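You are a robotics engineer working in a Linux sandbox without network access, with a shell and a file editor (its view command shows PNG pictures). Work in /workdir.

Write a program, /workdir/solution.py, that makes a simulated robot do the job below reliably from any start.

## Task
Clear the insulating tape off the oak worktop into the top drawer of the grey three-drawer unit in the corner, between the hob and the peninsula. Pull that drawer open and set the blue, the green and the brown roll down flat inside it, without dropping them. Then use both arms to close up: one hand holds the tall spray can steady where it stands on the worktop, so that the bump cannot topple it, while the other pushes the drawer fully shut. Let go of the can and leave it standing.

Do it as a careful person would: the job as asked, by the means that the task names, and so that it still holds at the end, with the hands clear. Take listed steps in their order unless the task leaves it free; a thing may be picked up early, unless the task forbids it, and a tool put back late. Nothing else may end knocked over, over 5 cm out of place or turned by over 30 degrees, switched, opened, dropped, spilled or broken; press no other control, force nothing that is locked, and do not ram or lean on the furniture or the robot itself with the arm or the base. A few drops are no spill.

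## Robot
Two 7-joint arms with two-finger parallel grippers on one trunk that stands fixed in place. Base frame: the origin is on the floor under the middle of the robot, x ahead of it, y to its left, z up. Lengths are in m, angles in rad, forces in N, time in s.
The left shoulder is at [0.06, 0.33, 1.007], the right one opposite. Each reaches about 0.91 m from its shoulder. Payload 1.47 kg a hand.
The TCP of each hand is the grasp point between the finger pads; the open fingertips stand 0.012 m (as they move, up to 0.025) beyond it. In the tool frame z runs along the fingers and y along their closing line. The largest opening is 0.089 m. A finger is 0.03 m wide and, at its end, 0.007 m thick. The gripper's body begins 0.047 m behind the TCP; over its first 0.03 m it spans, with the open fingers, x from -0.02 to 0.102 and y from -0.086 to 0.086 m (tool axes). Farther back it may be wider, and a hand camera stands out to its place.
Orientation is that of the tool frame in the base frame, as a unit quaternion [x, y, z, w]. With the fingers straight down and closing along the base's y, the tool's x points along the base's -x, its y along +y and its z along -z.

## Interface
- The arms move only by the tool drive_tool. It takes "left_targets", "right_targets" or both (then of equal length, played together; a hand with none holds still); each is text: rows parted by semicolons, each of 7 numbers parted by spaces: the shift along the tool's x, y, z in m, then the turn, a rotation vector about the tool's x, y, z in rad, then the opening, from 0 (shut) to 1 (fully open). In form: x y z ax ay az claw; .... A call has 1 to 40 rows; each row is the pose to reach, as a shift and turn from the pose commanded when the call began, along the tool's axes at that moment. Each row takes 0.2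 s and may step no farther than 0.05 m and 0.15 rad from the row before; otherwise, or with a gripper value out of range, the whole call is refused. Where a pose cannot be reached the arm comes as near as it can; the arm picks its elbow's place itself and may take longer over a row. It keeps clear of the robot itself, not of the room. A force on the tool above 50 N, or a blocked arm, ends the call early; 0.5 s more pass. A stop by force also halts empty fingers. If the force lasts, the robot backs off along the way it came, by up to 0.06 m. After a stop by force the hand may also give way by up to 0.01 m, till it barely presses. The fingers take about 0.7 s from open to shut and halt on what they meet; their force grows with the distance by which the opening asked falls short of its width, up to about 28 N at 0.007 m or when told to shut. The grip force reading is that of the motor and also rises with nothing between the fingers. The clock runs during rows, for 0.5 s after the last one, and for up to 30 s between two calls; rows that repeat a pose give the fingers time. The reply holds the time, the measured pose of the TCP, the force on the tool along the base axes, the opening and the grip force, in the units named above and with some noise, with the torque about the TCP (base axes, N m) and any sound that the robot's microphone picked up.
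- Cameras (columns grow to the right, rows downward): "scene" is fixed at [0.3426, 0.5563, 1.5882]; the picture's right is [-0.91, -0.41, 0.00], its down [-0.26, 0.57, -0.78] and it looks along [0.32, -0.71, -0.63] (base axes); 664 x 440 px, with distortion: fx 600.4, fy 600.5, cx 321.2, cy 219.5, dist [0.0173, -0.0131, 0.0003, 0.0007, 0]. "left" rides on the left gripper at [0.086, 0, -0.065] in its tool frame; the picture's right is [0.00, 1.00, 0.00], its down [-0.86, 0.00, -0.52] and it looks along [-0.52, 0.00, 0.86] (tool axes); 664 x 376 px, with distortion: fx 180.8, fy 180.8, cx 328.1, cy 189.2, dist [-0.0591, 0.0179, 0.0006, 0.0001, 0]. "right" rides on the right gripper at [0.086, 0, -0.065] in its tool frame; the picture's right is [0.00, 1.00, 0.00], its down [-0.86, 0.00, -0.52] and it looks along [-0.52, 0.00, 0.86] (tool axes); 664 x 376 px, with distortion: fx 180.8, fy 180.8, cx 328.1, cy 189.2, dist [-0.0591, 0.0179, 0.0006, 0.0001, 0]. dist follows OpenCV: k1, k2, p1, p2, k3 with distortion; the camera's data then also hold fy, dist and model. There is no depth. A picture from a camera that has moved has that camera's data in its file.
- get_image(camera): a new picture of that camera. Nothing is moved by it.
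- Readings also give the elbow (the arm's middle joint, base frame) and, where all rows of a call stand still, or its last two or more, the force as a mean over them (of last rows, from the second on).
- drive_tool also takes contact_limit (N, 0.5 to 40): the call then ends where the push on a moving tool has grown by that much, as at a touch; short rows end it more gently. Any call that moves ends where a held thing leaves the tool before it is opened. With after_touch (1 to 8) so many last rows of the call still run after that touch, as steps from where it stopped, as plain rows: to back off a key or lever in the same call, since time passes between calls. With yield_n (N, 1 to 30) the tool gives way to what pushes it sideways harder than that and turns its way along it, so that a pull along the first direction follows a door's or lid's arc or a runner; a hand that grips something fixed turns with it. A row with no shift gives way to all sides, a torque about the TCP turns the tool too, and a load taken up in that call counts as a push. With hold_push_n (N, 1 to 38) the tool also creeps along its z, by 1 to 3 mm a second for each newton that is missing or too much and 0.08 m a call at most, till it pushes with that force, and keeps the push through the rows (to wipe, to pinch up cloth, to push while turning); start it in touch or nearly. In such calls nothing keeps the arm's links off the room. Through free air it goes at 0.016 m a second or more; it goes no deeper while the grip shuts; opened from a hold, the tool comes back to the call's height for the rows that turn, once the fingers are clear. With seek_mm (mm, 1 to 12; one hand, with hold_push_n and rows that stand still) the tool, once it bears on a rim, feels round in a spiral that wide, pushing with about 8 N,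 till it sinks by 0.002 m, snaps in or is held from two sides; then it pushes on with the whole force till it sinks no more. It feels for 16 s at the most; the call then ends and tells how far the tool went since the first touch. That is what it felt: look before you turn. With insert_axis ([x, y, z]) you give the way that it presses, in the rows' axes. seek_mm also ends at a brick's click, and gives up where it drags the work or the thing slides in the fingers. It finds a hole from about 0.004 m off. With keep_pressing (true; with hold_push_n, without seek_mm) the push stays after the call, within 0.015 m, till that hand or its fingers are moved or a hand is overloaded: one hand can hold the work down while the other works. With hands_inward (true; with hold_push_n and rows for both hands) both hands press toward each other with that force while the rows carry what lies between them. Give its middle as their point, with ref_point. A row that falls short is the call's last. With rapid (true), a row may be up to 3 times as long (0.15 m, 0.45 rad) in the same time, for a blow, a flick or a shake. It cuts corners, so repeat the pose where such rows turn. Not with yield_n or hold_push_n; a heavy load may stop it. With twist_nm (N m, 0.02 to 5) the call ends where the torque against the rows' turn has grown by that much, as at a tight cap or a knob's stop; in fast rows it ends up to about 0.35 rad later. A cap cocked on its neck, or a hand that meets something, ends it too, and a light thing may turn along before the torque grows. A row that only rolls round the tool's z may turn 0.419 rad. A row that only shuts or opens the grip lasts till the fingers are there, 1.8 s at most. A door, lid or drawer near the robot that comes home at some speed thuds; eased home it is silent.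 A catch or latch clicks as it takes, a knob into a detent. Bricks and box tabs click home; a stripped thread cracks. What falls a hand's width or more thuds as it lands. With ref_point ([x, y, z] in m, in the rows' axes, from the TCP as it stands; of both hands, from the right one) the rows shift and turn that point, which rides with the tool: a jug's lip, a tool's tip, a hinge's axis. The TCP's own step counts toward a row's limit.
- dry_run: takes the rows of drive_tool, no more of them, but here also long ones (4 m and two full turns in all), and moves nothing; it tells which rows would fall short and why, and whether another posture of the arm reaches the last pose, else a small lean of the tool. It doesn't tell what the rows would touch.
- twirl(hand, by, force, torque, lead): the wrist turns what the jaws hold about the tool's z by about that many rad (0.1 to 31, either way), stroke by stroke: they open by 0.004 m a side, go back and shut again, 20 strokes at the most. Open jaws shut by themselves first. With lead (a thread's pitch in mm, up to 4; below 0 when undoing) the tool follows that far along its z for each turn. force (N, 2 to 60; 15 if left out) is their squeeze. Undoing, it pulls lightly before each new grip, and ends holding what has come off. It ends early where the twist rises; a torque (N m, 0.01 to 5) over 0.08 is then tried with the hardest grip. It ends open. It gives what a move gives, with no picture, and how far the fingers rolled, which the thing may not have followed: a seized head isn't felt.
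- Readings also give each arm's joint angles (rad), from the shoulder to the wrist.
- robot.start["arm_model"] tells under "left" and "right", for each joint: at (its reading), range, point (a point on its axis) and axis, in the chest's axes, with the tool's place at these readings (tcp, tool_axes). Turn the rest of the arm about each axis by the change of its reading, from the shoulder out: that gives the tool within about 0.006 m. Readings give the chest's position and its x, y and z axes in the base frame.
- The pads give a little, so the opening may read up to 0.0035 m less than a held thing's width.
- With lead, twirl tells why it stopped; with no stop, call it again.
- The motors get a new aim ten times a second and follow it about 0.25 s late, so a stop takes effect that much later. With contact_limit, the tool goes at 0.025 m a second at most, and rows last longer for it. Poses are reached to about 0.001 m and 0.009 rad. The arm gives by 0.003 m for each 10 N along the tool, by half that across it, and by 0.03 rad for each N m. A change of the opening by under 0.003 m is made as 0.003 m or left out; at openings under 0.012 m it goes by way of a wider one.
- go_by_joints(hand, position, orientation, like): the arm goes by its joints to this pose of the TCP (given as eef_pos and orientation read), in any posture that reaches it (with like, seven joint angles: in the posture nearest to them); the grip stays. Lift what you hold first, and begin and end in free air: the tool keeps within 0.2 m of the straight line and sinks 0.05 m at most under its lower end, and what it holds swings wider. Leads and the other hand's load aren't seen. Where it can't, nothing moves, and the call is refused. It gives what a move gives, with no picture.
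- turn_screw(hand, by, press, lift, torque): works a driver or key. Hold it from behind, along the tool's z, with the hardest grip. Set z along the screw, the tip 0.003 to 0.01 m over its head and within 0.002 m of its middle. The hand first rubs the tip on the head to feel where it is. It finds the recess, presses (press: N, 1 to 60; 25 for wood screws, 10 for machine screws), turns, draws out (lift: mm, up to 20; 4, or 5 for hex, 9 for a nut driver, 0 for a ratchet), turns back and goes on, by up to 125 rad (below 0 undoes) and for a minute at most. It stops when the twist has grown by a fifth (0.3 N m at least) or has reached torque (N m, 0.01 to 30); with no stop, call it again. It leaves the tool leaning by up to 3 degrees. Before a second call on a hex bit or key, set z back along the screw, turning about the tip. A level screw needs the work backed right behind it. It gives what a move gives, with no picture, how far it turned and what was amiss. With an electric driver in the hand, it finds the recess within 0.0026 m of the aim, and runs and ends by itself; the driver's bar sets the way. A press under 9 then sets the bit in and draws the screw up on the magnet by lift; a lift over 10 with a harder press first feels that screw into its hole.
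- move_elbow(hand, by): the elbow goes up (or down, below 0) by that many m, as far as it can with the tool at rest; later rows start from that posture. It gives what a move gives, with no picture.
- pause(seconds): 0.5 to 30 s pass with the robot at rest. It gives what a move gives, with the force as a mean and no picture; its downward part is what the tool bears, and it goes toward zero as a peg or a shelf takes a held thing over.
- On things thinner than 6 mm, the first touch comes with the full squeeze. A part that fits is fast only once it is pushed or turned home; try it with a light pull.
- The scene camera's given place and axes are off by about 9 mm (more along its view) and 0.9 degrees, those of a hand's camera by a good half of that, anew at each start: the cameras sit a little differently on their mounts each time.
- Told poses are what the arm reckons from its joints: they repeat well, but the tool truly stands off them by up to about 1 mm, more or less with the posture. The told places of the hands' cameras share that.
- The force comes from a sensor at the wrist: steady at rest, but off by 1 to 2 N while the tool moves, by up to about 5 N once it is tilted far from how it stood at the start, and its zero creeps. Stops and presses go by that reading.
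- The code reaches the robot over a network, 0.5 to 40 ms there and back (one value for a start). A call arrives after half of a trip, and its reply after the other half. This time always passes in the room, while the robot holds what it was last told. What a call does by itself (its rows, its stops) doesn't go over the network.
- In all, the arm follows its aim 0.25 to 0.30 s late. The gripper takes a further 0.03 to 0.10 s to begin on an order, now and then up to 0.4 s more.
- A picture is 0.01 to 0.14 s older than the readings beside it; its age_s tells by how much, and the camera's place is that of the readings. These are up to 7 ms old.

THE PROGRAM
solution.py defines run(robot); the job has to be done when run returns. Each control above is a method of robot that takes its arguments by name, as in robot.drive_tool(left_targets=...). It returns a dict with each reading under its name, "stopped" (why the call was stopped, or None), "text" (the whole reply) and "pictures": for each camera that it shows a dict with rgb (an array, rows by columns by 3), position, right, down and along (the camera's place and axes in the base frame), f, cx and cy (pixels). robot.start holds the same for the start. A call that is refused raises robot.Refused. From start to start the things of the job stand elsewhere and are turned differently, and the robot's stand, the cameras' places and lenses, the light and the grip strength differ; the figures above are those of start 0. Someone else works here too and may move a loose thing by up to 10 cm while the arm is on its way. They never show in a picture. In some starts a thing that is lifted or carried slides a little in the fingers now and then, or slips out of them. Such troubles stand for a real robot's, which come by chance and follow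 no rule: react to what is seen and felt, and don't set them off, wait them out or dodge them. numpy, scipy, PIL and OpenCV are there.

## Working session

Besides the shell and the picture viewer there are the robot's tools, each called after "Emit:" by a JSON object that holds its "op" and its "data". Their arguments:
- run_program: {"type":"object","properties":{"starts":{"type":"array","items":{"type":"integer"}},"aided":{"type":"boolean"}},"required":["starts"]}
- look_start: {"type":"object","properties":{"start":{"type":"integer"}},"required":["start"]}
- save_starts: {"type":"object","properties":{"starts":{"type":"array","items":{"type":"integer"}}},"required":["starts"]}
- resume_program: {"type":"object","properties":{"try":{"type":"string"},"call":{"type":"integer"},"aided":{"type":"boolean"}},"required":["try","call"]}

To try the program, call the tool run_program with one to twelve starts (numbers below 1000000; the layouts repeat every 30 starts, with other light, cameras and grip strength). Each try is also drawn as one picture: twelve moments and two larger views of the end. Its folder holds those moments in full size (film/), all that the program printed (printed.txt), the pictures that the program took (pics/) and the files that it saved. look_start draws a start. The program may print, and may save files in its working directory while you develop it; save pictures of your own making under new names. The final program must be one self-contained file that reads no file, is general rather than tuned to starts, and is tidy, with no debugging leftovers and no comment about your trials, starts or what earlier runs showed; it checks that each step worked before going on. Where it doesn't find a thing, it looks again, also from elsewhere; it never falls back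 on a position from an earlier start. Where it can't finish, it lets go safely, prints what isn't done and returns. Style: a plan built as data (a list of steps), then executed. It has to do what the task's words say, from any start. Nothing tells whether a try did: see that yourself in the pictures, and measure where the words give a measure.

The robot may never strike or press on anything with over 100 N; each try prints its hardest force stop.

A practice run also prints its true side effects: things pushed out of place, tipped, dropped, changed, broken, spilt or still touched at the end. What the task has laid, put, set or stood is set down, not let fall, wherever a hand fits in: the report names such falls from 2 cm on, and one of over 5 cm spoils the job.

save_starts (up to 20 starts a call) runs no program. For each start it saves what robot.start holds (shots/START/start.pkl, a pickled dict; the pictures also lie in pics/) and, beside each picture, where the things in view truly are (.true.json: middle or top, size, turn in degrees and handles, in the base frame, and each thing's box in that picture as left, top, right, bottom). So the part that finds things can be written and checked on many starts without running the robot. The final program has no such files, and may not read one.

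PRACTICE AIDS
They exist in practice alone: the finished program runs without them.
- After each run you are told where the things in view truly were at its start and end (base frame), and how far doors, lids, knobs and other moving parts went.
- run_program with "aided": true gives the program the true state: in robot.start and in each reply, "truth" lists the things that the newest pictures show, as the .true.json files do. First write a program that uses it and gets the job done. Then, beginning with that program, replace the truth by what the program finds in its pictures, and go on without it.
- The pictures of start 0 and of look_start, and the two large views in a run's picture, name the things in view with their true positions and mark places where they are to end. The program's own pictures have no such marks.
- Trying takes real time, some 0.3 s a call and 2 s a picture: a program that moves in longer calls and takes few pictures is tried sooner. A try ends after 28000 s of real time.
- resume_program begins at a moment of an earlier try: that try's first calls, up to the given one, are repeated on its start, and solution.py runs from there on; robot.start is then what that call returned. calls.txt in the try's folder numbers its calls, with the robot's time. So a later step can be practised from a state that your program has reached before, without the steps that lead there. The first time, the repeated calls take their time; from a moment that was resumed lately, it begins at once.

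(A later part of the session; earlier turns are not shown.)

View /workdir/v/verify_024_0.png

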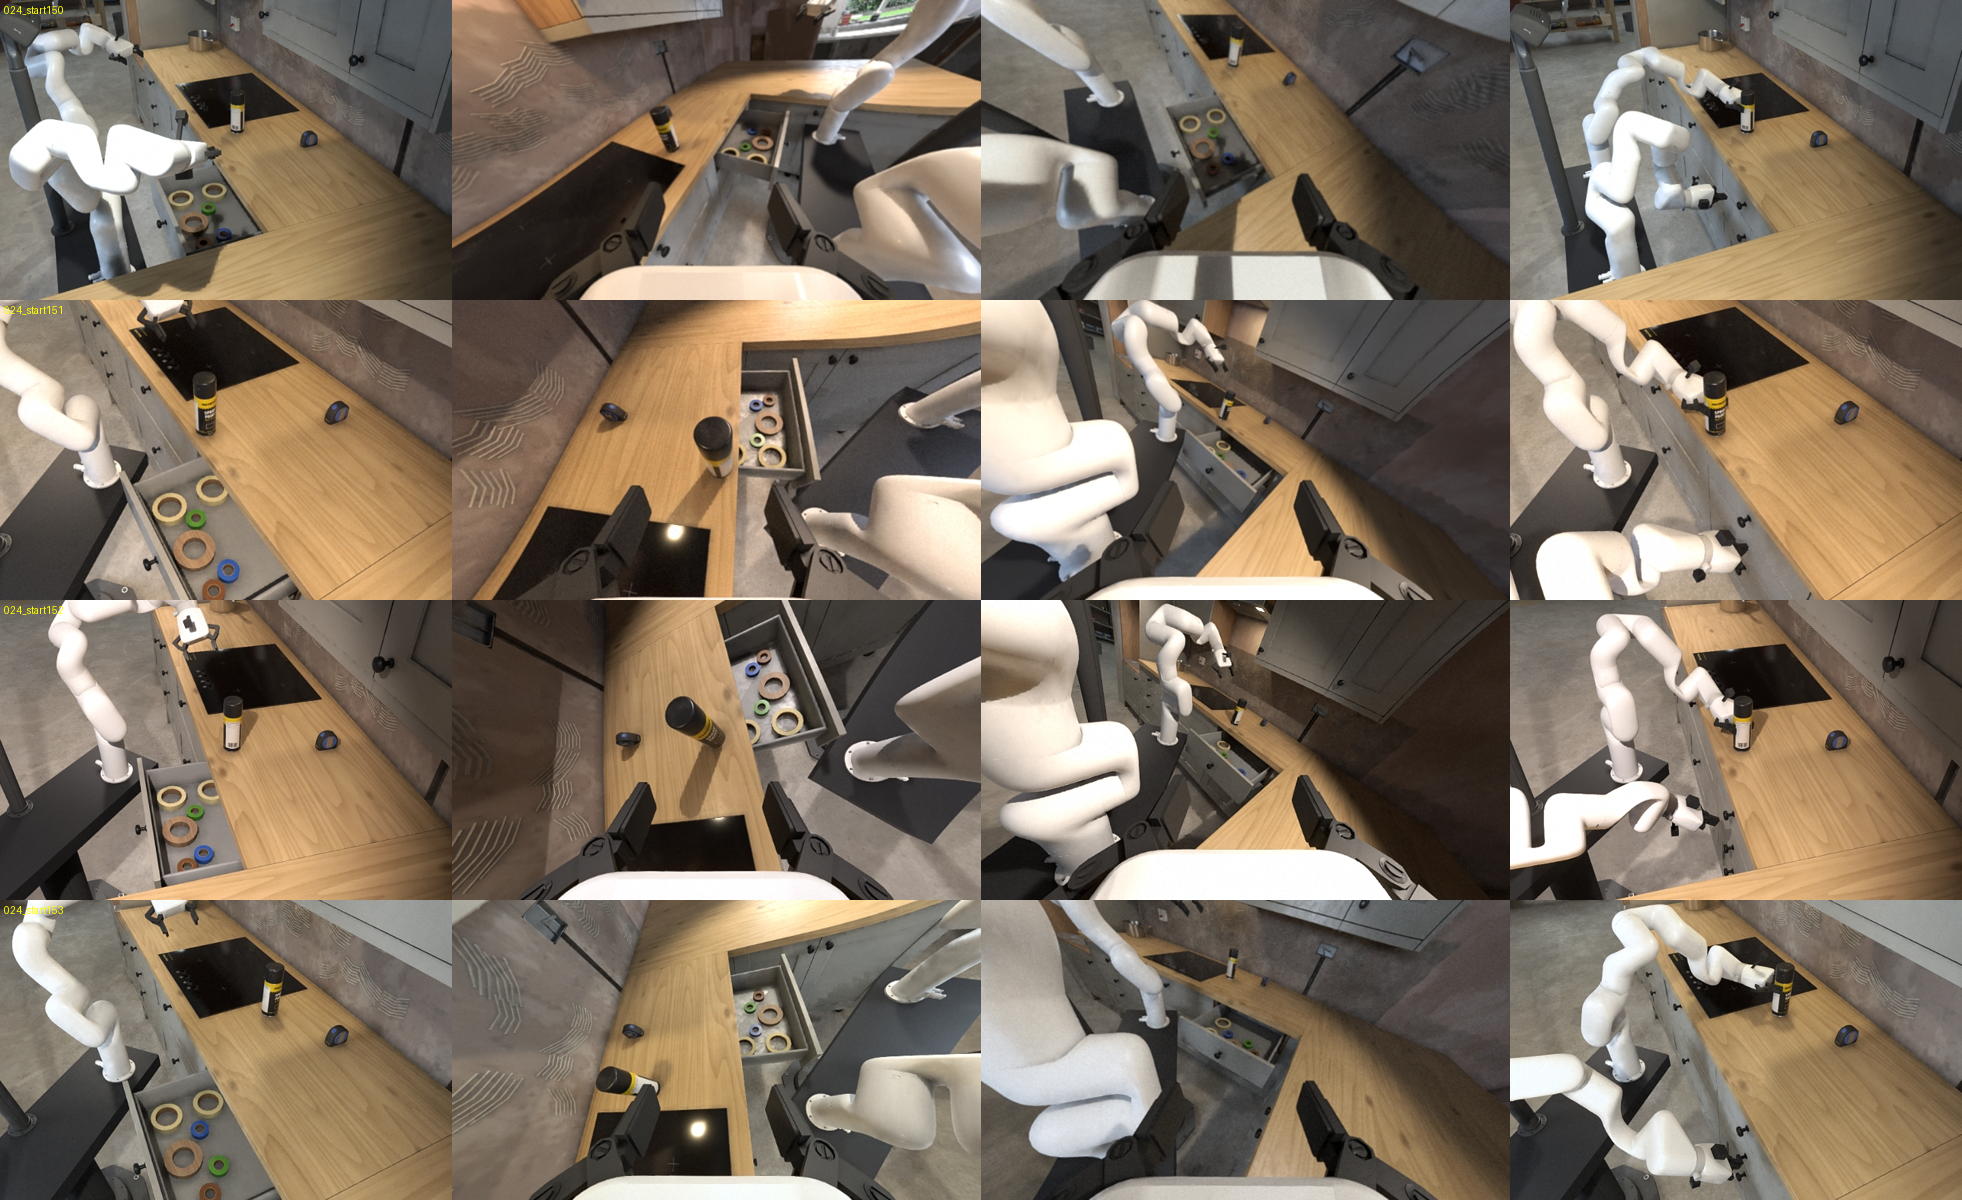

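View /workdir/v/verify_024_1.png

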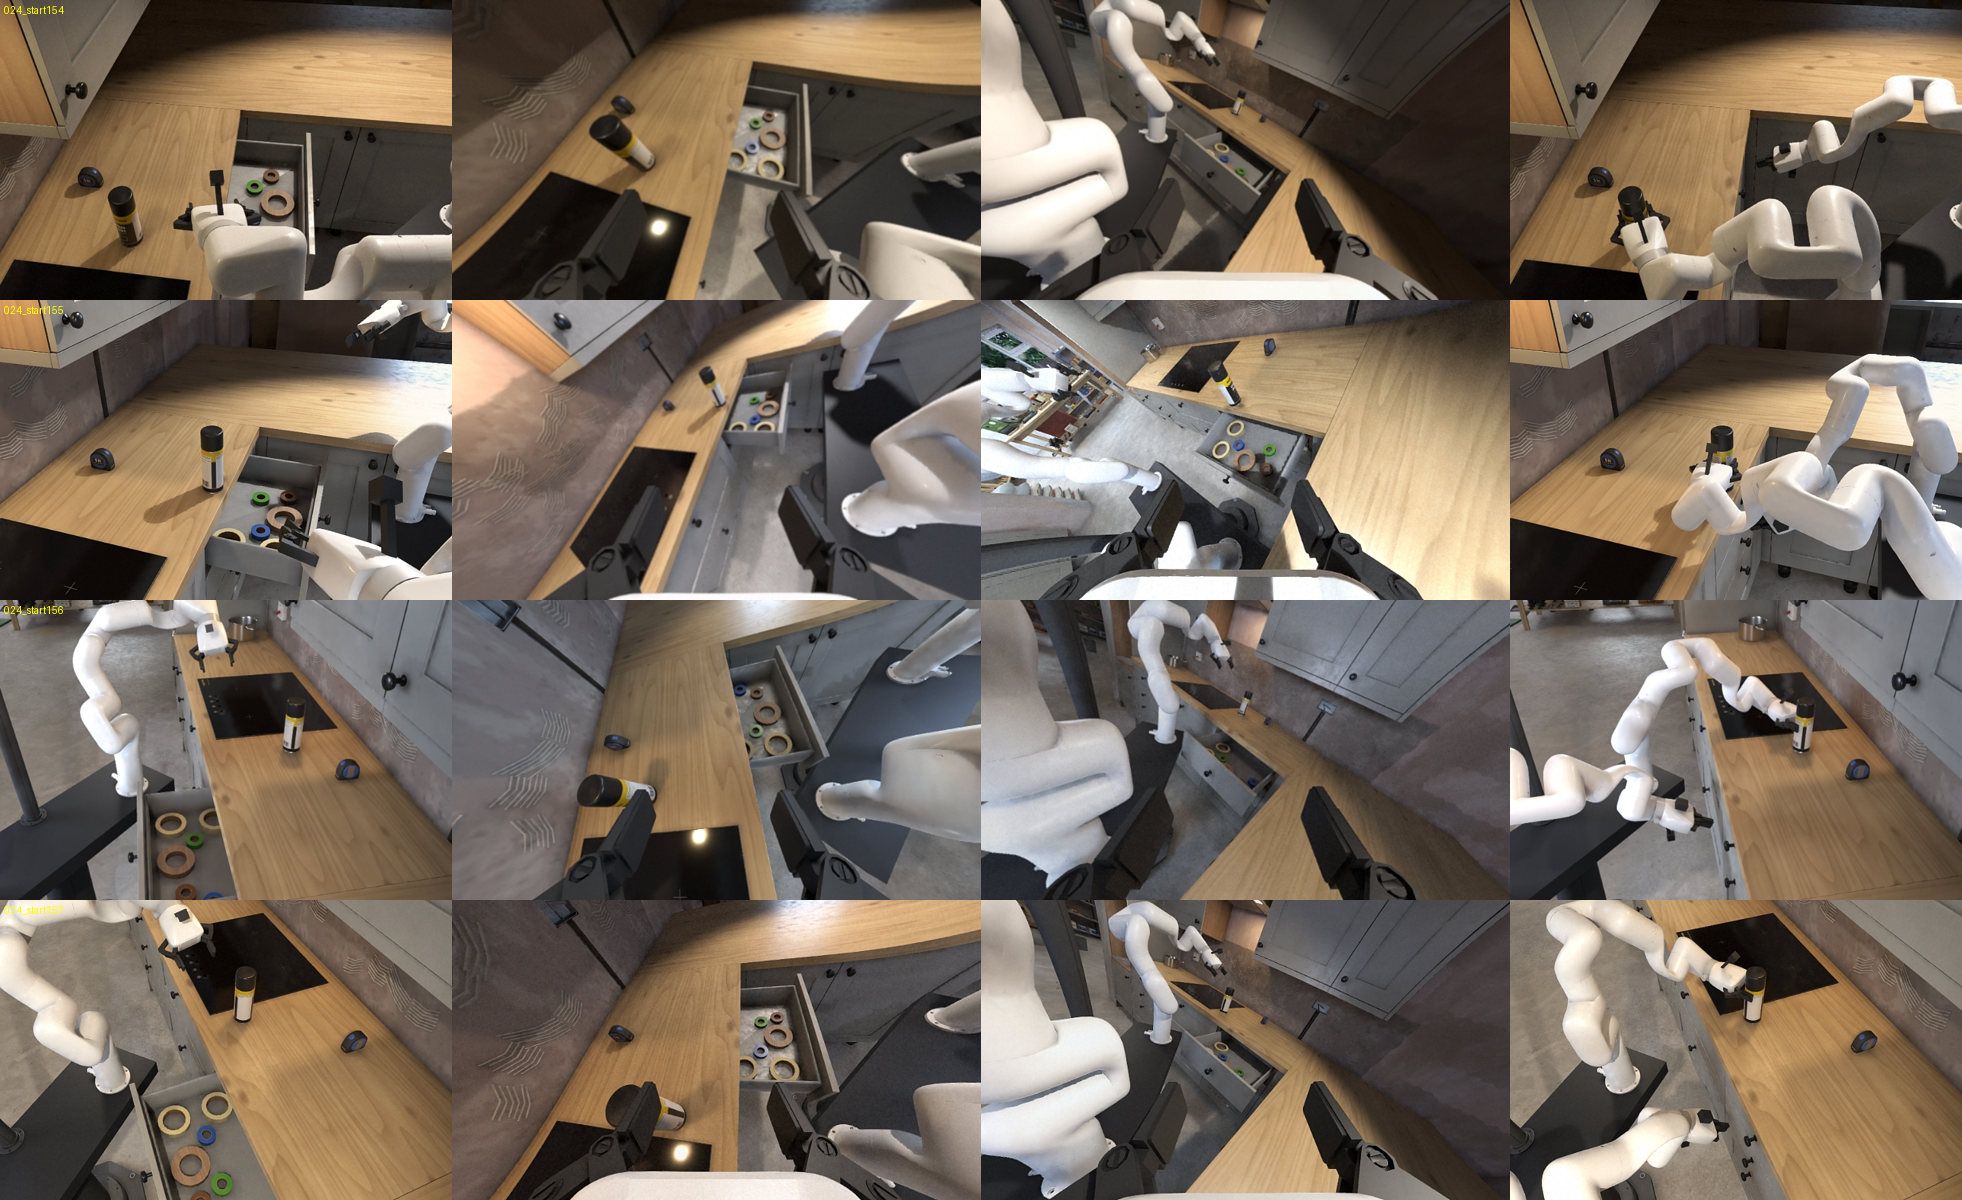

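View /workdir/v/verify_024_2.png

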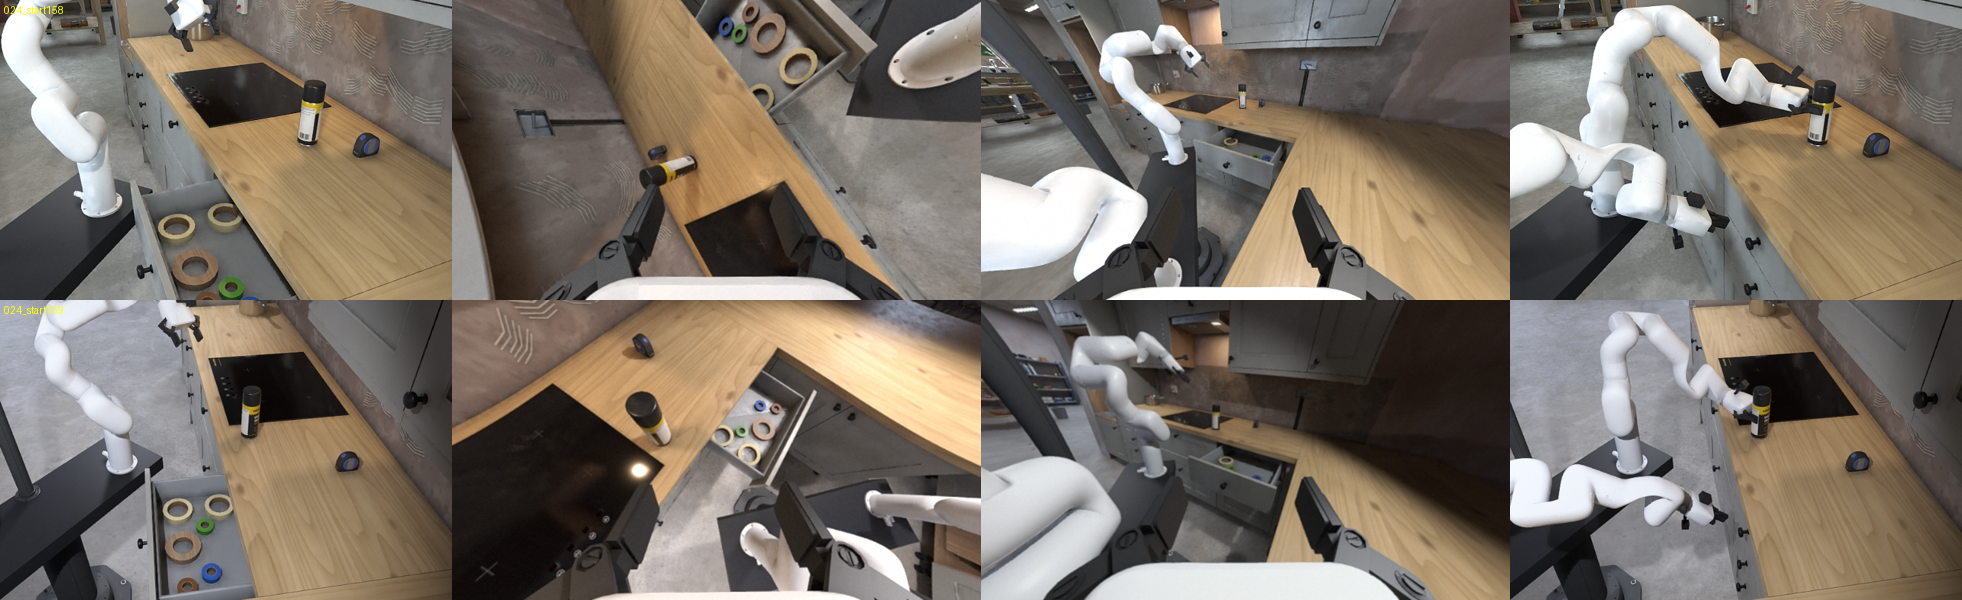

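Emit:
{"op": "run_program", "data": {"starts": [160,161,162,163,164,165,166,167,168,169]}}

```text
start 160: the program ran to its end; ended at 325 s after 220 calls; force stops 0; side effects: none; picture: runs/025_start160/film.png
truly, at the start (base frame, m): upper corner drawer middle [0.811, -0.21, 0.756], slid to 0.0 (shut 0.0, open 0.42); blue insulating tape middle [0.868, 0.0, 0.919], turned 180.0 degrees; green insulating tape middle [0.869, -0.099, 0.92], turned -155.0 degrees; brown insulating tape middle [0.849, -0.231, 0.919], turned -35.0 degrees; spray can middle [0.933, 0.174, 0.999], turned 59.0 degrees
truly, at the end (base frame, m): upper corner drawer middle [0.811, -0.21, 0.756], slid to -0.0 (shut 0.0, open 0.42); spray can middle [0.933, 0.173, 0.999], turned 58.0 degrees
truly, parts that move: upper corner drawer slides from 0 (shut) to 420 (open) mm: 0 at the start, 0 to 293.2 on the way, -0 at the end; medium corner drawer slides from 0 (shut) to 420 (open) mm: 0 at the start, 0 to 0 on the way, 0 at the end; hob zone four key slides from 0 (shut) to 2 (open) mm: -0 at the start, -0 to -0 on the way, -0 at the end; hob zone three key slides from 0 (shut) to 2 (open) mm: -0 at the start, -0 to -0 on the way, -0 at the end; hob zone two key slides from 0 (shut) to 2 (open) mm: -0 at the start, -0 to -0 on the way, -0 at the end; hob zone one key slides from 0 (shut) to 2 (open) mm: -0 at the start, -0 to -0 on the way, -0 at the end; narrow peninsula cupboard door turns from 0 (shut) to 88 (open) degrees: 0 at the start, 0 to 0 on the way, 0 at the end
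Done.

start 161: the program ran to its end; ended at 250 s after 191 calls; force stops 0; side effects: none; picture: runs/025_start161/film.png
truly, at the start (base frame, m): upper corner drawer middle [0.811, -0.26, 0.756], slid to 0.0 (shut 0.0, open 0.42); blue insulating tape middle [0.836, -0.035, 0.919], turned -77.0 degrees; green insulating tape middle [0.843, -0.161, 0.92], turned -23.0 degrees; brown insulating tape middle [0.85, -0.31, 0.919], turned 180.0 degrees; spray can middle [0.648, 0.074, 0.999], turned -15.0 degrees; lid middle [0.648, 0.074, 1.083], turned -15.0 degrees
truly, at the end (base frame, m): upper corner drawer middle [0.811, -0.26, 0.756], slid to 0.0 (shut 0.0, open 0.42); spray can middle [0.647, 0.073, 0.999], turned -15.0 degrees
truly, parts that move: upper corner drawer slides from 0 (shut) to 420 (open) mm: 0 at the start, 0 to 295 on the way, 0 at the end; hob zone four key slides from 0 (shut) to 2 (open) mm: -0 at the start, -0 to -0 on the way, -0 at the end; hob zone three key slides from 0 (shut) to 2 (open) mm: -0 at the start, -0 to -0 on the way, -0 at the end; medium corner drawer slides from 0 (shut) to 420 (open) mm: 0 at the start, 0 to 0 on the way, 0 at the end; narrow peninsula cupboard door turns from 0 (shut) to 88 (open) degrees: 0 at the start, 0 to 0 on the way, 0 at the end; hob zone two key slides from 0 (shut) to 2 (open) mm: -0 at the start, -0 to -0 on the way, -0 at the end; hob zone one key slides from 0 (shut) to 2 (open) mm: -0 at the start, -0 to -0 on the way, -0 at the end
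Done.

start 162: the program ran to its end; ended at 257 s after 185 calls; force stops 0; side effects: none; picture: runs/025_start162/film.png
truly, at the start (base frame, m): upper corner drawer middle [0.758, 0.39, 0.756], slid to 0.0 (shut 0.0, open 0.42); blue insulating tape middle [0.626, 0.555, 0.919], turned -135.0 degrees; green insulating tape middle [0.72, 0.503, 0.919], turned 59.0 degrees; brown insulating tape middle [0.795, 0.399, 0.919], turned -84.0 degrees; spray can middle [0.635, 0.673, 0.999], turned 155.0 degrees; lid middle [0.635, 0.673, 1.083], turned 155.0 degrees; hob zone four key middle [0.23, 0.76, 0.915], slid to -0.0 (shut 0.0, open 0.002)
truly, at the end (base frame, m): upper corner drawer middle [0.758, 0.39, 0.756], slid to 0.0 (shut 0.0, open 0.42); spray can middle [0.635, 0.673, 0.999], turned 155.0 degrees; lid middle [0.635, 0.673, 1.083], turned 155.0 degrees; hob zone four key middle [0.23, 0.76, 0.915], slid to -0.0 (shut 0.0, open 0.002); hob zone three key middle [0.194, 0.795, 0.915], slid to -0.0 (shut 0.0, open 0.002)
truly, parts that move: upper corner drawer slides from 0 (shut) to 420 (open) mm: 0 at the start, 0 to 298.3 on the way, 0 at the end; hob zone four key slides from 0 (shut) to 2 (open) mm: -0 at the start, -0 to -0 on the way, -0 at the end; hob zone three key slides from 0 (shut) to 2 (open) mm: -0 at the start, -0 to -0 on the way, -0 at the end; hob zone two key slides from 0 (shut) to 2 (open) mm: -0 at the start, -0 to -0 on the way, -0 at the end; hob zone one key slides from 0 (shut) to 2 (open) mm: -0 at the start, -0 to -0 on the way, -0 at the end; medium corner drawer slides from 0 (shut) to 420 (open) mm: 0 at the start, 0 to 0 on the way, 0 at the end; narrow peninsula cupboard door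 turns from 0 (shut) to 88 (open) degrees: 0 at the start, 0 to 0 on the way, 0 at the end
Done.

start 163: the program ran to its end; ended at 242 s after 183 calls; force stops 0; side effects: none; picture: runs/025_start163/film.png
truly, at the start (base frame, m): upper corner drawer middle [0.722, 0.496, 0.756], slid to 0.0 (shut 0.0, open 0.42); blue insulating tape middle [0.602, 0.659, 0.919], turned -170.0 degrees; green insulating tape middle [0.662, 0.576, 0.919], turned 167.0 degrees; brown insulating tape middle [0.757, 0.483, 0.919], turned 8.0 degrees; spray can middle [0.496, 0.771, 0.999], turned -155.0 degrees; lid middle [0.496, 0.771, 1.083], turned -155.0 degrees
truly, at the end (base frame, m): upper corner drawer middle [0.722, 0.496, 0.756], slid to 0.0 (shut 0.0, open 0.42); spray can middle [0.496, 0.772, 0.999], turned -155.0 degrees; lid middle [0.496, 0.772, 1.083], turned -155.0 degrees
truly, parts that move: upper corner drawer slides from 0 (shut) to 420 (open) mm: 0 at the start, 0 to 298.9 on the way, 0 at the end; hob zone four key slides from 0 (shut) to 2 (open) mm: -0 at the start, -0 to -0 on the way, -0 at the end; hob zone three key slides from 0 (shut) to 2 (open) mm: -0 at the start, -0 to -0 on the way, -0 at the end; medium corner drawer slides from 0 (shut) to 420 (open) mm: 0 at the start, 0 to 0 on the way, 0 at the end; narrow peninsula cupboard door turns from 0 (shut) to 88 (open) degrees: 0 at the start, 0 to 0 on the way, 0 at the end
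Done.

start 164: the program ran to its end; ended at 264 s after 204 calls; force stops 0; side effects: none; picture: runs/025_start164/film.png
truly, at the start (base frame, m): upper corner drawer middle [0.761, -0.26, 0.756], slid to 0.0 (shut 0.0, open 0.42); blue insulating tape middle [0.806, -0.058, 0.919], turned -133.0 degrees; green insulating tape middle [0.809, -0.178, 0.92], turned -30.0 degrees; brown insulating tape middle [0.782, -0.31, 0.919], turned 180.0 degrees; spray can middle [0.681, 0.054, 0.999], turned 25.0 degrees; lid middle [0.681, 0.054, 1.083], turned 25.0 degrees; hob zone four key middle [0.65, 0.375, 0.915], slid to -0.0 (shut 0.0, open 0.002)
truly, at the end (base frame, m): upper corner drawer middle [0.761, -0.26, 0.756], slid to 0.0 (shut 0.0, open 0.42); spray can middle [0.68, 0.054, 0.999], turned 25.0 degrees
truly, parts that move: upper corner drawer slides from 0 (shut) to 420 (open) mm: 0 at the start, 0 to 294.2 on the way, 0 at the end; hob zone four key slides from 0 (shut) to 2 (open) mm: -0 at the start, -0 to -0 on the way, -0 at the end; medium corner drawer slides from 0 (shut) to 420 (open) mm: 0 at the start, 0 to 0 on the way, 0 at the end; narrow peninsula cupboard door turns from 0 (shut) to 88 (open) degrees: 0 at the start, 0 to 0 on the way, 0 at the end; hob zone three key slides from 0 (shut) to 2 (open) mm: -0 at the start, -0 to -0 on the way, -0 at the end; hob zone two key slides from 0 (shut) to 2 (open) mm: -0 at the start, -0 to -0 on the way, -0 at the end; hob zone one key slides from 0 (shut) to 2 (open) mm: -0 at the start, -0 to -0 on the way, -0 at the end
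Done.

start 165: the program ran to its end; ended at 264 s after 200 calls; force stops 0; side effects: none; picture: runs/025_start165/film.png
truly, at the start (base frame, m): upper corner drawer middle [0.758, 0.461, 0.756], slid to 0.0 (shut 0.0, open 0.42); blue insulating tape middle [0.648, 0.648, 0.919], turned -135.0 degrees; green insulating tape middle [0.725, 0.576, 0.92], turned -46.0 degrees; brown insulating tape middle [0.81, 0.452, 0.919], turned 144.0 degrees; spray can middle [0.539, 0.716, 0.999], turned -127.0 degrees; lid middle [0.539, 0.716, 1.083], turned -127.0 degrees; hob zone four key middle [0.23, 0.831, 0.915], slid to -0.0 (shut 0.0, open 0.002)
truly, at the end (base frame, m): upper corner drawer middle [0.758, 0.461, 0.756], slid to 0.0 (shut 0.0, open 0.42); spray can middle [0.539, 0.715, 0.999], turned -128.0 degrees; lid middle [0.539, 0.715, 1.083], turned -128.0 degrees
truly, parts that move: upper corner drawer slides from 0 (shut) to 420 (open) mm: 0 at the start, 0 to 298.3 on the way, 0 at the end; hob zone four key slides from 0 (shut) to 2 (open) mm: -0 at the start, -0 to -0 on the way, -0 at the end; hob zone three key slides from 0 (shut) to 2 (open) mm: -0 at the start, -0 to -0 on the way, -0 at the end; medium corner drawer slides from 0 (shut) to 420 (open) mm: 0 at the start, 0 to 0 on the way, 0 at the end; narrow peninsula cupboard door turns from 0 (shut) to 88 (open) degrees: 0 at the start, 0 to 0 on the way, 0 at the end
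Done.

start 166: the program ran to its end; ended at 249 s after 185 calls; force stops 0; side effects: none; picture: runs/025_start166/film.png
truly, at the start (base frame, m): upper corner drawer middle [0.758, 0.39, 0.756], slid to 0.0 (shut 0.0, open 0.42); blue insulating tape middle [0.636, 0.576, 0.919], turned -26.0 degrees; green insulating tape middle [0.695, 0.501, 0.92], turned 166.0 degrees; brown insulating tape middle [0.799, 0.396, 0.919], turned 7.0 degrees; spray can middle [0.471, 0.461, 0.999], turned 124.0 degrees; lid middle [0.471, 0.461, 1.083], turned 124.0 degrees; hob zone four key middle [0.23, 0.76, 0.915], slid to -0.0 (shut 0.0, open 0.002); hob zone three key middle [0.194, 0.795, 0.915], slid to -0.0 (shut 0.0, open 0.002)
truly, at the end (base frame, m): upper corner drawer middle [0.758, 0.39, 0.756], slid to 0.0 (shut 0.0, open 0.42); spray can middle [0.471, 0.461, 0.999], turned 123.0 degrees; lid middle [0.471, 0.461, 1.083], turned 123.0 degrees
truly, parts that move: upper corner drawer slides from 0 (shut) to 420 (open) mm: 0 at the start, 0 to 292.3 on the way, 0 at the end; hob zone four key slides from 0 (shut) to 2 (open) mm: -0 at the start, -0 to -0 on the way, -0 at the end; hob zone three key slides from 0 (shut) to 2 (open) mm: -0 at the start, -0 to -0 on the way, -0 at the end; hob zone two key slides from 0 (shut) to 2 (open) mm: -0 at the start, -0 to -0 on the way, -0 at the end; hob zone one key slides from 0 (shut) to 2 (open) mm: -0 at the start, -0 to -0 on the way, -0 at the end; medium corner drawer slides from 0 (shut) to 420 (open) mm: 0 at the start, 0 to 0 on the way, 0 at the end; narrow peninsula cupboard door turns from 0 (shut) to 88 (open) degrees: 0 at the start, 0 to 0 on the way, 0 at the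 end
Done.

start 167: the program ran to its end; ended at 251 s after 187 calls; force stops 0; side effects: none; picture: runs/025_start167/film.png
truly, at the start (base frame, m): upper corner drawer middle [0.812, -0.26, 0.756], slid to 0.0 (shut 0.0, open 0.42); blue insulating tape middle [0.86, -0.08, 0.919], turned 132.0 degrees; green insulating tape middle [0.869, -0.18, 0.92], turned 180.0 degrees; brown insulating tape middle [0.857, -0.298, 0.919], turned 23.0 degrees; spray can middle [0.676, -0.005, 0.999], turned 7.0 degrees; lid middle [0.676, -0.005, 1.083], turned 7.0 degrees
truly, at the end (base frame, m): upper corner drawer middle [0.812, -0.26, 0.756], slid to 0.0 (shut 0.0, open 0.42); spray can middle [0.675, -0.005, 0.999], turned 7.0 degrees; hob zone two key middle [0.7, 0.475, 0.915], slid to -0.0 (shut 0.0, open 0.002)
truly, parts that move: upper corner drawer slides from 0 (shut) to 420 (open) mm: 0 at the start, 0 to 294.3 on the way, 0 at the end; hob zone four key slides from 0 (shut) to 2 (open) mm: -0 at the start, -0 to -0 on the way, -0 at the end; medium corner drawer slides from 0 (shut) to 420 (open) mm: 0 at the start, 0 to 0 on the way, 0 at the end; narrow peninsula cupboard door turns from 0 (shut) to 88 (open) degrees: 0 at the start, 0 to 0 on the way, 0 at the end; hob zone three key slides from 0 (shut) to 2 (open) mm: -0 at the start, -0 to -0 on the way, -0 at the end; hob zone two key slides from 0 (shut) to 2 (open) mm: -0 at the start, -0 to -0 on the way, -0 at the end; hob zone one key slides from 0 (shut) to 2 (open) mm: -0 at the start, -0 to -0 on the way, -0 at the end
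Done.

start 168: the program ran to its end; ended at 262 s after 198 calls; force stops 0; side effects: none; picture: runs/025_start168/film.png
truly, at the start (base frame, m): upper corner drawer middle [0.761, -0.26, 0.756], slid to 0.0 (shut 0.0, open 0.42); blue insulating tape middle [0.773, -0.036, 0.919], turned -31.0 degrees; green insulating tape middle [0.784, -0.15, 0.919], turned -57.0 degrees; brown insulating tape middle [0.786, -0.3, 0.919], turned 97.0 degrees; spray can middle [0.621, -0.033, 0.999], turned -113.0 degrees; lid middle [0.621, -0.033, 1.083], turned -113.0 degrees
truly, at the end (base frame, m): upper corner drawer middle [0.761, -0.26, 0.756], slid to 0.0 (shut 0.0, open 0.42); spray can middle [0.619, -0.034, 0.999], turned -113.0 degrees
truly, parts that move: upper corner drawer slides from 0 (shut) to 420 (open) mm: 0 at the start, 0 to 294.4 on the way, 0 at the end; hob zone four key slides from 0 (shut) to 2 (open) mm: -0 at the start, -0 to -0 on the way, -0 at the end; hob zone three key slides from 0 (shut) to 2 (open) mm: -0 at the start, -0 to -0 on the way, -0 at the end; hob zone two key slides from 0 (shut) to 2 (open) mm: -0 at the start, -0 to -0 on the way, -0 at the end; hob zone one key slides from 0 (shut) to 2 (open) mm: -0 at the start, -0 to -0 on the way, -0 at the end; medium corner drawer slides from 0 (shut) to 420 (open) mm: 0 at the start, 0 to 0 on the way, 0 at the end; narrow peninsula cupboard door turns from 0 (shut) to 88 (open) degrees: 0 at the start, 0 to 0 on the way, 0 at the end
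Done.

start 169: the program ran to its end; ended at 258 s after 190 calls; force stops 0; side effects: none; picture: runs/025_start169/film.png
truly, at the start (base frame, m): upper corner drawer middle [0.761, -0.26, 0.756], slid to 0.0 (shut 0.0, open 0.42); blue insulating tape middle [0.818, -0.044, 0.919], turned 50.0 degrees; green insulating tape middle [0.801, -0.149, 0.919], turned 76.0 degrees; brown insulating tape middle [0.814, -0.3, 0.919], turned 130.0 degrees; spray can middle [0.709, 0.09, 0.999], turned 15.0 degrees; lid middle [0.709, 0.09, 1.083], turned 15.0 degrees
truly, at the end (base frame, m): upper corner drawer middle [0.761, -0.26, 0.756], slid to 0.0 (shut 0.0, open 0.42); spray can middle [0.709, 0.09, 0.999], turned 15.0 degrees
truly, parts that move: upper corner drawer slides from 0 (shut) to 420 (open) mm: 0 at the start, 0 to 294 on the way, 0 at the end; medium corner drawer slides from 0 (shut) to 420 (open) mm: 0 at the start, 0 to 0 on the way, 0 at the end; narrow peninsula cupboard door turns from 0 (shut) to 88 (open) degrees: 0 at the start, 0 to 0 on the way, 0 at the end; hob zone four key slides from 0 (shut) to 2 (open) mm: -0 at the start, -0 to -0 on the way, -0 at the end; hob zone three key slides from 0 (shut) to 2 (open) mm: -0 at the start, -0 to -0 on the way, -0 at the end; hob zone two key slides from 0 (shut) to 2 (open) mm: -0 at the start, -0 to -0 on the way, -0 at the end; hob zone one key slides from 0 (shut) to 2 (open) mm: -0 at the start, -0 to -0 on the way, -0 at the end
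Done.
```

Emit:
{"op": "run_program", "data": {"starts": [170,171,172,173,174,175,176,177,178,179]}}

```text
start 170: the program ran to its end; ended at 270 s after 193 calls; force stops 0; side effects: none; picture: runs/026_start170/film.png
truly, at the start (base frame, m): upper corner drawer middle [0.811, -0.16, 0.756], slid to 0.0 (shut 0.0, open 0.42); blue insulating tape middle [0.848, 0.058, 0.919], turned 50.0 degrees; green insulating tape middle [0.831, -0.098, 0.919], turned 5.0 degrees; brown insulating tape middle [0.837, -0.214, 0.919], turned 71.0 degrees; spray can middle [0.656, 0.228, 0.999], turned -98.0 degrees; lid middle [0.656, 0.228, 1.083], turned -98.0 degrees
truly, at the end (base frame, m): upper corner drawer middle [0.811, -0.16, 0.756], slid to 0.0 (shut 0.0, open 0.42); spray can middle [0.655, 0.227, 0.999], turned -98.0 degrees
truly, parts that move: upper corner drawer slides from 0 (shut) to 420 (open) mm: 0 at the start, 0 to 293.4 on the way, 0 at the end; medium corner drawer slides from 0 (shut) to 420 (open) mm: 0 at the start, 0 to 0 on the way, 0 at the end; narrow peninsula cupboard door turns from 0 (shut) to 88 (open) degrees: 0 at the start, 0 to 0 on the way, 0 at the end; hob zone four key slides from 0 (shut) to 2 (open) mm: -0 at the start, -0 to -0 on the way, -0 at the end; hob zone three key slides from 0 (shut) to 2 (open) mm: -0 at the start, -0 to -0 on the way, -0 at the end; hob zone two key slides from 0 (shut) to 2 (open) mm: -0 at the start, -0 to -0 on the way, -0 at the end; hob zone one key slides from 0 (shut) to 2 (open) mm: -0 at the start, -0 to -0 on the way, -0 at the end
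Done.

start 171: the program ran to its end; ended at 262 s after 194 calls; force stops 0; side effects: none; picture: runs/026_start171/film.png
truly, at the start (base frame, m): upper corner drawer middle [0.761, -0.26, 0.756], slid to 0.0 (shut 0.0, open 0.42); blue insulating tape middle [0.813, -0.045, 0.919], turned 85.0 degrees; green insulating tape middle [0.784, -0.143, 0.919], turned 163.0 degrees; brown insulating tape middle [0.809, -0.328, 0.919], turned -178.0 degrees; spray can middle [0.779, 0.102, 0.999], turned -169.0 degrees
truly, at the end (base frame, m): upper corner drawer middle [0.761, -0.26, 0.756], slid to -0.0 (shut 0.0, open 0.42); spray can middle [0.779, 0.102, 0.999], turned -169.0 degrees
truly, parts that move: upper corner drawer slides from 0 (shut) to 420 (open) mm: 0 at the start, 0 to 293.4 on the way, -0 at the end; hob zone four key slides from 0 (shut) to 2 (open) mm: -0 at the start, -0 to -0 on the way, -0 at the end; hob zone three key slides from 0 (shut) to 2 (open) mm: -0 at the start, -0 to -0 on the way, -0 at the end; hob zone two key slides from 0 (shut) to 2 (open) mm: -0 at the start, -0 to -0 on the way, -0 at the end; medium corner drawer slides from 0 (shut) to 420 (open) mm: 0 at the start, 0 to 0 on the way, 0 at the end; narrow peninsula cupboard door turns from 0 (shut) to 88 (open) degrees: 0 at the start, 0 to 0 on the way, 0 at the end; hob zone one key slides from 0 (shut) to 2 (open) mm: -0 at the start, -0 to -0 on the way, -0 at the end
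Done.

start 172: the program ran to its end; ended at 328 s after 224 calls; force stops 0; side effects: none; picture: runs/026_start172/film.png
truly, at the start (base frame, m): upper corner drawer middle [0.811, -0.21, 0.756], slid to 0.0 (shut 0.0, open 0.42); blue insulating tape middle [0.868, -0.027, 0.919], turned 110.0 degrees; green insulating tape middle [0.85, -0.117, 0.92], turned 180.0 degrees; brown insulating tape middle [0.858, -0.229, 0.919], turned -114.0 degrees; spray can middle [0.645, -0.101, 0.999], turned -141.0 degrees; lid middle [0.645, -0.101, 1.083], turned -141.0 degrees
truly, at the end (base frame, m): upper corner drawer middle [0.811, -0.21, 0.756], slid to -0.0 (shut 0.0, open 0.42); spray can middle [0.645, -0.101, 0.999], turned -141.0 degrees
truly, parts that move: upper corner drawer slides from 0 (shut) to 420 (open) mm: 0 at the start, 0 to 293.6 on the way, -0 at the end; medium corner drawer slides from 0 (shut) to 420 (open) mm: 0 at the start, 0 to 0 on the way, 0 at the end; hob zone four key slides from 0 (shut) to 2 (open) mm: -0 at the start, -0 to -0 on the way, -0 at the end; hob zone three key slides from 0 (shut) to 2 (open) mm: -0 at the start, -0 to -0 on the way, -0 at the end; hob zone two key slides from 0 (shut) to 2 (open) mm: -0 at the start, -0 to -0 on the way, -0 at the end; hob zone one key slides from 0 (shut) to 2 (open) mm: -0 at the start, -0 to -0 on the way, -0 at the end; narrow peninsula cupboard door turns from 0 (shut) to 88 (open) degrees: 0 at the start, 0 to 0 on the way, 0 at the end
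Done.

start 173: the program ran to its end; ended at 270 s after 196 calls; force stops 0; side effects: none; picture: runs/026_start173/film.png
truly, at the start (base frame, m): upper corner drawer middle [0.761, -0.16, 0.756], slid to 0.0 (shut 0.0, open 0.42); blue insulating tape middle [0.8, 0.037, 0.919], turned 180.0 degrees; green insulating tape middle [0.783, -0.054, 0.919], turned 44.0 degrees; brown insulating tape middle [0.775, -0.208, 0.919], turned -88.0 degrees; spray can middle [0.787, 0.138, 0.999], turned -128.0 degrees; lid middle [0.787, 0.138, 1.083], turned -128.0 degrees
truly, at the end (base frame, m): upper corner drawer middle [0.761, -0.16, 0.756], slid to 0.0 (shut 0.0, open 0.42); spray can middle [0.786, 0.138, 0.999], turned -128.0 degrees
truly, parts that move: upper corner drawer slides from 0 (shut) to 420 (open) mm: 0 at the start, 0 to 293.8 on the way, 0 at the end; medium corner drawer slides from 0 (shut) to 420 (open) mm: 0 at the start, 0 to 0 on the way, 0 at the end; narrow peninsula cupboard door turns from 0 (shut) to 88 (open) degrees: 0 at the start, 0 to 0 on the way, 0 at the end; hob zone four key slides from 0 (shut) to 2 (open) mm: -0 at the start, -0 to -0 on the way, -0 at the end; hob zone three key slides from 0 (shut) to 2 (open) mm: -0 at the start, -0 to -0 on the way, -0 at the end; hob zone two key slides from 0 (shut) to 2 (open) mm: -0 at the start, -0 to -0 on the way, -0 at the end; hob zone one key slides from 0 (shut) to 2 (open) mm: -0 at the start, -0 to -0 on the way, -0 at the end
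Done.

start 174: the program ran to its end; ended at 282 s after 202 calls; force stops 0; side effects: none; picture: runs/026_start174/film.png
truly, at the start (base frame, m): upper corner drawer middle [0.793, 0.425, 0.756], slid to 0.0 (shut 0.0, open 0.42); blue insulating tape middle [0.663, 0.593, 0.919], turned -135.0 degrees; green insulating tape middle [0.734, 0.547, 0.919], turned 50.0 degrees; brown insulating tape middle [0.858, 0.423, 0.919], turned -92.0 degrees; spray can middle [0.542, 0.682, 0.999], turned 155.0 degrees; lid middle [0.542, 0.682, 1.083], turned 155.0 degrees; hob zone four key middle [0.265, 0.795, 0.915], slid to -0.0 (shut 0.0, open 0.002); hob zone three key middle [0.23, 0.831, 0.915], slid to -0.0 (shut 0.0, open 0.002)
truly, at the end (base frame, m): upper corner drawer middle [0.793, 0.425, 0.756], slid to 0.0 (shut 0.0, open 0.42); spray can middle [0.541, 0.683, 0.999], turned 156.0 degrees; lid middle [0.541, 0.683, 1.083], turned 156.0 degrees; hob zone four key middle [0.265, 0.795, 0.915], slid to -0.0 (shut 0.0, open 0.002)
truly, parts that move: upper corner drawer slides from 0 (shut) to 420 (open) mm: 0 at the start, 0 to 298.8 on the way, 0 at the end; hob zone four key slides from 0 (shut) to 2 (open) mm: -0 at the start, -0 to -0 on the way, -0 at the end; hob zone three key slides from 0 (shut) to 2 (open) mm: -0 at the start, -0 to -0 on the way, -0 at the end; hob zone two key slides from 0 (shut) to 2 (open) mm: -0 at the start, -0 to -0 on the way, -0 at the end; medium corner drawer slides from 0 (shut) to 420 (open) mm: 0 at the start, 0 to 0 on the way, 0 at the end; narrow peninsula cupboard door turns from 0 (shut) to 88 (open) degrees: 0 at the start, 0 to 0 on the way, 0 at the end
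Done.

start 175: the program ran to its end; ended at 259 s after 194 calls; force stops 0; side effects: none; picture: runs/026_start175/film.png
truly, at the start (base frame, m): upper corner drawer middle [0.761, -0.26, 0.756], slid to 0.0 (shut 0.0, open 0.42); blue insulating tape middle [0.82, -0.058, 0.919], turned 106.0 degrees; green insulating tape middle [0.801, -0.157, 0.919], turned -70.0 degrees; brown insulating tape middle [0.817, -0.316, 0.919], turned -33.0 degrees; spray can middle [0.69, 0.108, 0.999], turned 33.0 degrees; lid middle [0.69, 0.108, 1.083], turned 33.0 degrees
truly, at the end (base frame, m): upper corner drawer middle [0.761, -0.26, 0.756], slid to 0.0 (shut 0.0, open 0.42); spray can middle [0.69, 0.108, 0.999], turned 32.0 degrees
truly, parts that move: upper corner drawer slides from 0 (shut) to 420 (open) mm: 0 at the start, 0 to 294 on the way, 0 at the end; medium corner drawer slides from 0 (shut) to 420 (open) mm: 0 at the start, 0 to 0 on the way, 0 at the end; narrow peninsula cupboard door turns from 0 (shut) to 88 (open) degrees: 0 at the start, 0 to 0 on the way, 0 at the end; hob zone four key slides from 0 (shut) to 2 (open) mm: -0 at the start, -0 to -0 on the way, -0 at the end; hob zone three key slides from 0 (shut) to 2 (open) mm: -0 at the start, -0 to -0 on the way, -0 at the end; hob zone two key slides from 0 (shut) to 2 (open) mm: -0 at the start, -0 to -0 on the way, -0 at the end; hob zone one key slides from 0 (shut) to 2 (open) mm: -0 at the start, -0 to -0 on the way, -0 at the end
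Done.

start 176: the program ran to its end; ended at 258 s after 193 calls; force stops 0; side effects: none; picture: runs/026_start176/film.png
truly, at the start (base frame, m): upper corner drawer middle [0.762, -0.26, 0.756], slid to 0.0 (shut 0.0, open 0.42); blue insulating tape middle [0.783, -0.041, 0.919], turned -118.0 degrees; green insulating tape middle [0.803, -0.142, 0.919], turned -104.0 degrees; brown insulating tape middle [0.788, -0.283, 0.919], turned -46.0 degrees; spray can middle [0.586, -0.076, 0.999], turned -99.0 degrees; lid middle [0.586, -0.076, 1.083], turned -99.0 degrees
truly, at the end (base frame, m): upper corner drawer middle [0.762, -0.26, 0.756], slid to 0.0 (shut 0.0, open 0.42); spray can middle [0.586, -0.076, 0.999], turned -99.0 degrees
truly, parts that move: upper corner drawer slides from 0 (shut) to 420 (open) mm: 0 at the start, 0 to 293.8 on the way, 0 at the end; medium corner drawer slides from 0 (shut) to 420 (open) mm: 0 at the start, 0 to 0 on the way, 0 at the end; hob zone four key slides from 0 (shut) to 2 (open) mm: -0 at the start, -0 to -0 on the way, -0 at the end; narrow peninsula cupboard door turns from 0 (shut) to 88 (open) degrees: 0 at the start, 0 to 0 on the way, 0 at the end; hob zone three key slides from 0 (shut) to 2 (open) mm: -0 at the start, -0 to -0 on the way, -0 at the end; hob zone two key slides from 0 (shut) to 2 (open) mm: -0 at the start, -0 to -0 on the way, -0 at the end; hob zone one key slides from 0 (shut) to 2 (open) mm: -0 at the start, -0 to -0 on the way, -0 at the end
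Done.

start 177: the program ran to its end; ended at 280 s after 213 calls; force stops 0; side effects: none; picture: runs/026_start177/film.png
truly, at the start (base frame, m): upper corner drawer middle [0.811, -0.21, 0.756], slid to 0.0 (shut 0.0, open 0.42); blue insulating tape middle [0.837, 0.0, 0.919], turned 180.0 degrees; green insulating tape middle [0.845, -0.11, 0.919], turned -46.0 degrees; brown insulating tape middle [0.84, -0.231, 0.919], turned -51.0 degrees; spray can middle [0.765, 0.16, 0.999], turned -114.0 degrees; lid middle [0.765, 0.16, 1.083], turned -114.0 degrees
truly, at the end (base frame, m): upper corner drawer middle [0.811, -0.21, 0.756], slid to 0.0 (shut 0.0, open 0.42); spray can middle [0.765, 0.16, 0.999], turned -114.0 degrees
truly, parts that move: upper corner drawer slides from 0 (shut) to 420 (open) mm: 0 at the start, 0 to 293.4 on the way, 0 at the end; medium corner drawer slides from 0 (shut) to 420 (open) mm: 0 at the start, 0 to 0 on the way, 0 at the end; hob zone four key slides from 0 (shut) to 2 (open) mm: -0 at the start, -0 to -0 on the way, -0 at the end; hob zone three key slides from 0 (shut) to 2 (open) mm: -0 at the start, -0 to -0 on the way, -0 at the end; hob zone two key slides from 0 (shut) to 2 (open) mm: -0 at the start, -0 to -0 on the way, -0 at the end; hob zone one key slides from 0 (shut) to 2 (open) mm: -0 at the start, -0 to -0 on the way, -0 at the end; narrow peninsula cupboard door turns from 0 (shut) to 88 (open) degrees: 0 at the start, 0 to 0 on the way, 0 at the end
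Done.

start 178: the program ran to its end; ended at 261 s after 192 calls; force stops 0; side effects: none; picture: runs/026_start178/film.png
truly, at the start (base frame, m): upper corner drawer middle [0.761, -0.16, 0.756], slid to 0.0 (shut 0.0, open 0.42); blue insulating tape middle [0.78, 0.05, 0.919], turned 110.0 degrees; green insulating tape middle [0.8, -0.099, 0.92], turned 180.0 degrees; brown insulating tape middle [0.778, -0.203, 0.919], turned -109.0 degrees; spray can middle [0.887, 0.212, 0.999], turned -46.0 degrees
truly, at the end (base frame, m): upper corner drawer middle [0.761, -0.16, 0.756], slid to -0.0 (shut 0.0, open 0.42); spray can middle [0.888, 0.211, 0.999], turned -46.0 degrees; hob zone four key middle [0.65, 0.475, 0.915], slid to -0.0 (shut 0.0, open 0.002); hob zone three key middle [0.65, 0.525, 0.915], slid to -0.0 (shut 0.0, open 0.002)
truly, parts that move: upper corner drawer slides from 0 (shut) to 420 (open) mm: 0 at the start, 0 to 293.6 on the way, -0 at the end; medium corner drawer slides from 0 (shut) to 420 (open) mm: 0 at the start, 0 to 0 on the way, 0 at the end; hob zone four key slides from 0 (shut) to 2 (open) mm: -0 at the start, -0 to -0 on the way, -0 at the end; hob zone three key slides from 0 (shut) to 2 (open) mm: -0 at the start, -0 to -0 on the way, -0 at the end; hob zone two key slides from 0 (shut) to 2 (open) mm: -0 at the start, -0 to -0 on the way, -0 at the end; hob zone one key slides from 0 (shut) to 2 (open) mm: -0 at the start, -0 to -0 on the way, -0 at the end; narrow peninsula cupboard door turns from 0 (shut) to 88 (open) degrees: 0 at the start, 0 to 0 on the way, 0 at the end
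Done.

start 179: the program ran to its end; ended at 261 s after 185 calls; force stops 0; side effects: none; picture: runs/026_start179/film.png
truly, at the start (base frame, m): upper corner drawer middle [0.722, 0.425, 0.756], slid to 0.0 (shut 0.0, open 0.42); blue insulating tape middle [0.598, 0.605, 0.919], turned -23.0 degrees; green insulating tape middle [0.674, 0.538, 0.919], turned 56.0 degrees; brown insulating tape middle [0.769, 0.401, 0.919], turned -135.0 degrees; spray can middle [0.564, 0.723, 0.999], turned -85.0 degrees; lid middle [0.564, 0.723, 1.083], turned -85.0 degrees; hob zone four key middle [0.194, 0.796, 0.915], slid to -0.0 (shut 0.0, open 0.002); hob zone three key middle [0.159, 0.831, 0.915], slid to -0.0 (shut 0.0, open 0.002)
truly, at the end (base frame, m): upper corner drawer middle [0.722, 0.425, 0.756], slid to 0.0 (shut 0.0, open 0.42); spray can middle [0.564, 0.722, 0.999], turned -86.0 degrees; lid middle [0.564, 0.722, 1.083], turned -86.0 degrees; hob zone four key middle [0.194, 0.796, 0.915], slid to -0.0 (shut 0.0, open 0.002)
truly, parts that move: upper corner drawer slides from 0 (shut) to 420 (open) mm: 0 at the start, 0 to 297.8 on the way, 0 at the end; hob zone four key slides from 0 (shut) to 2 (open) mm: -0 at the start, -0 to -0 on the way, -0 at the end; hob zone three key slides from 0 (shut) to 2 (open) mm: -0 at the start, -0 to -0 on the way, -0 at the end; medium corner drawer slides from 0 (shut) to 420 (open) mm: 0 at the start, 0 to 0 on the way, 0 at the end; narrow peninsula cupboard door turns from 0 (shut) to 88 (open) degrees: 0 at the start, 0 to 0 on the way, 0 at the end; hob zone two key slides from 0 (shut) to 2 (open) mm: -0 at the start, -0 to -0 on the way, -0 at the end; hob zone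 one key slides from 0 (shut) to 2 (open) mm: -0 at the start, -0 to -0 on the way, -0 at the end
Done.
```

```bash
cd /workdir && cmp solution.py final_v1.py && cmp solution.py runs/026_start179/solution.py && echo same-file; ls runs/025_start160/pics | wc -l; ls runs/026_start179/pics | wc -l; python verify.py 025; python verify.py 026; for d in runs/02[456]_start*; do echo -n "$(basename $d): $(cat $d/printed.txt | tr '\n' ' ') calls=$(wc -l < $d/calls.txt); "; done
```

```text
same-file
178
162
v/verify_025_0.png (1962, 1200)
v/verify_025_1.png (1962, 1200)
v/verify_025_2.png (1962, 600)
v/verify_026_0.png (1962, 1200)
v/verify_026_1.png (1962, 1200)
v/verify_026_2.png (1962, 600)
024_start150: Done.  calls=206; 024_start151: Done.  calls=193; 024_start152: Done.  calls=189; 024_start153: Done.  calls=195; 024_start154: Done.  calls=194; 024_start155: Done.  calls=199; 024_start156: Done.  calls=197; 024_start157: Done.  calls=183; 024_start158: Done.  calls=187; 024_start159: Done.  calls=197; 025_start160: Done.  calls=220; 025_start161: Done.  calls=191; 025_start162: Done.  calls=185; 025_start163: Done.  calls=183; 025_start164: Done.  calls=204; 025_start165: Done.  calls=200; 025_start166: Done.  calls=185; 025_start167: Done.  calls=187; 025_start168: Done.  calls=198; 025_start169: Done.  calls=190; 026_start170: Done.  calls=193; 026_start171: Done.  calls=194; 026_start172: Done.  calls=224; 026_start173: Done.  calls=196; 026_start174: Done.  calls=202; 026_start175: Done.  calls=194; 026_start176: Done.  calls=193; 026_start177: Done.  calls=213; 026_start178: Done.  calls=192; 026_start179: Done.  calls=185; 
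```

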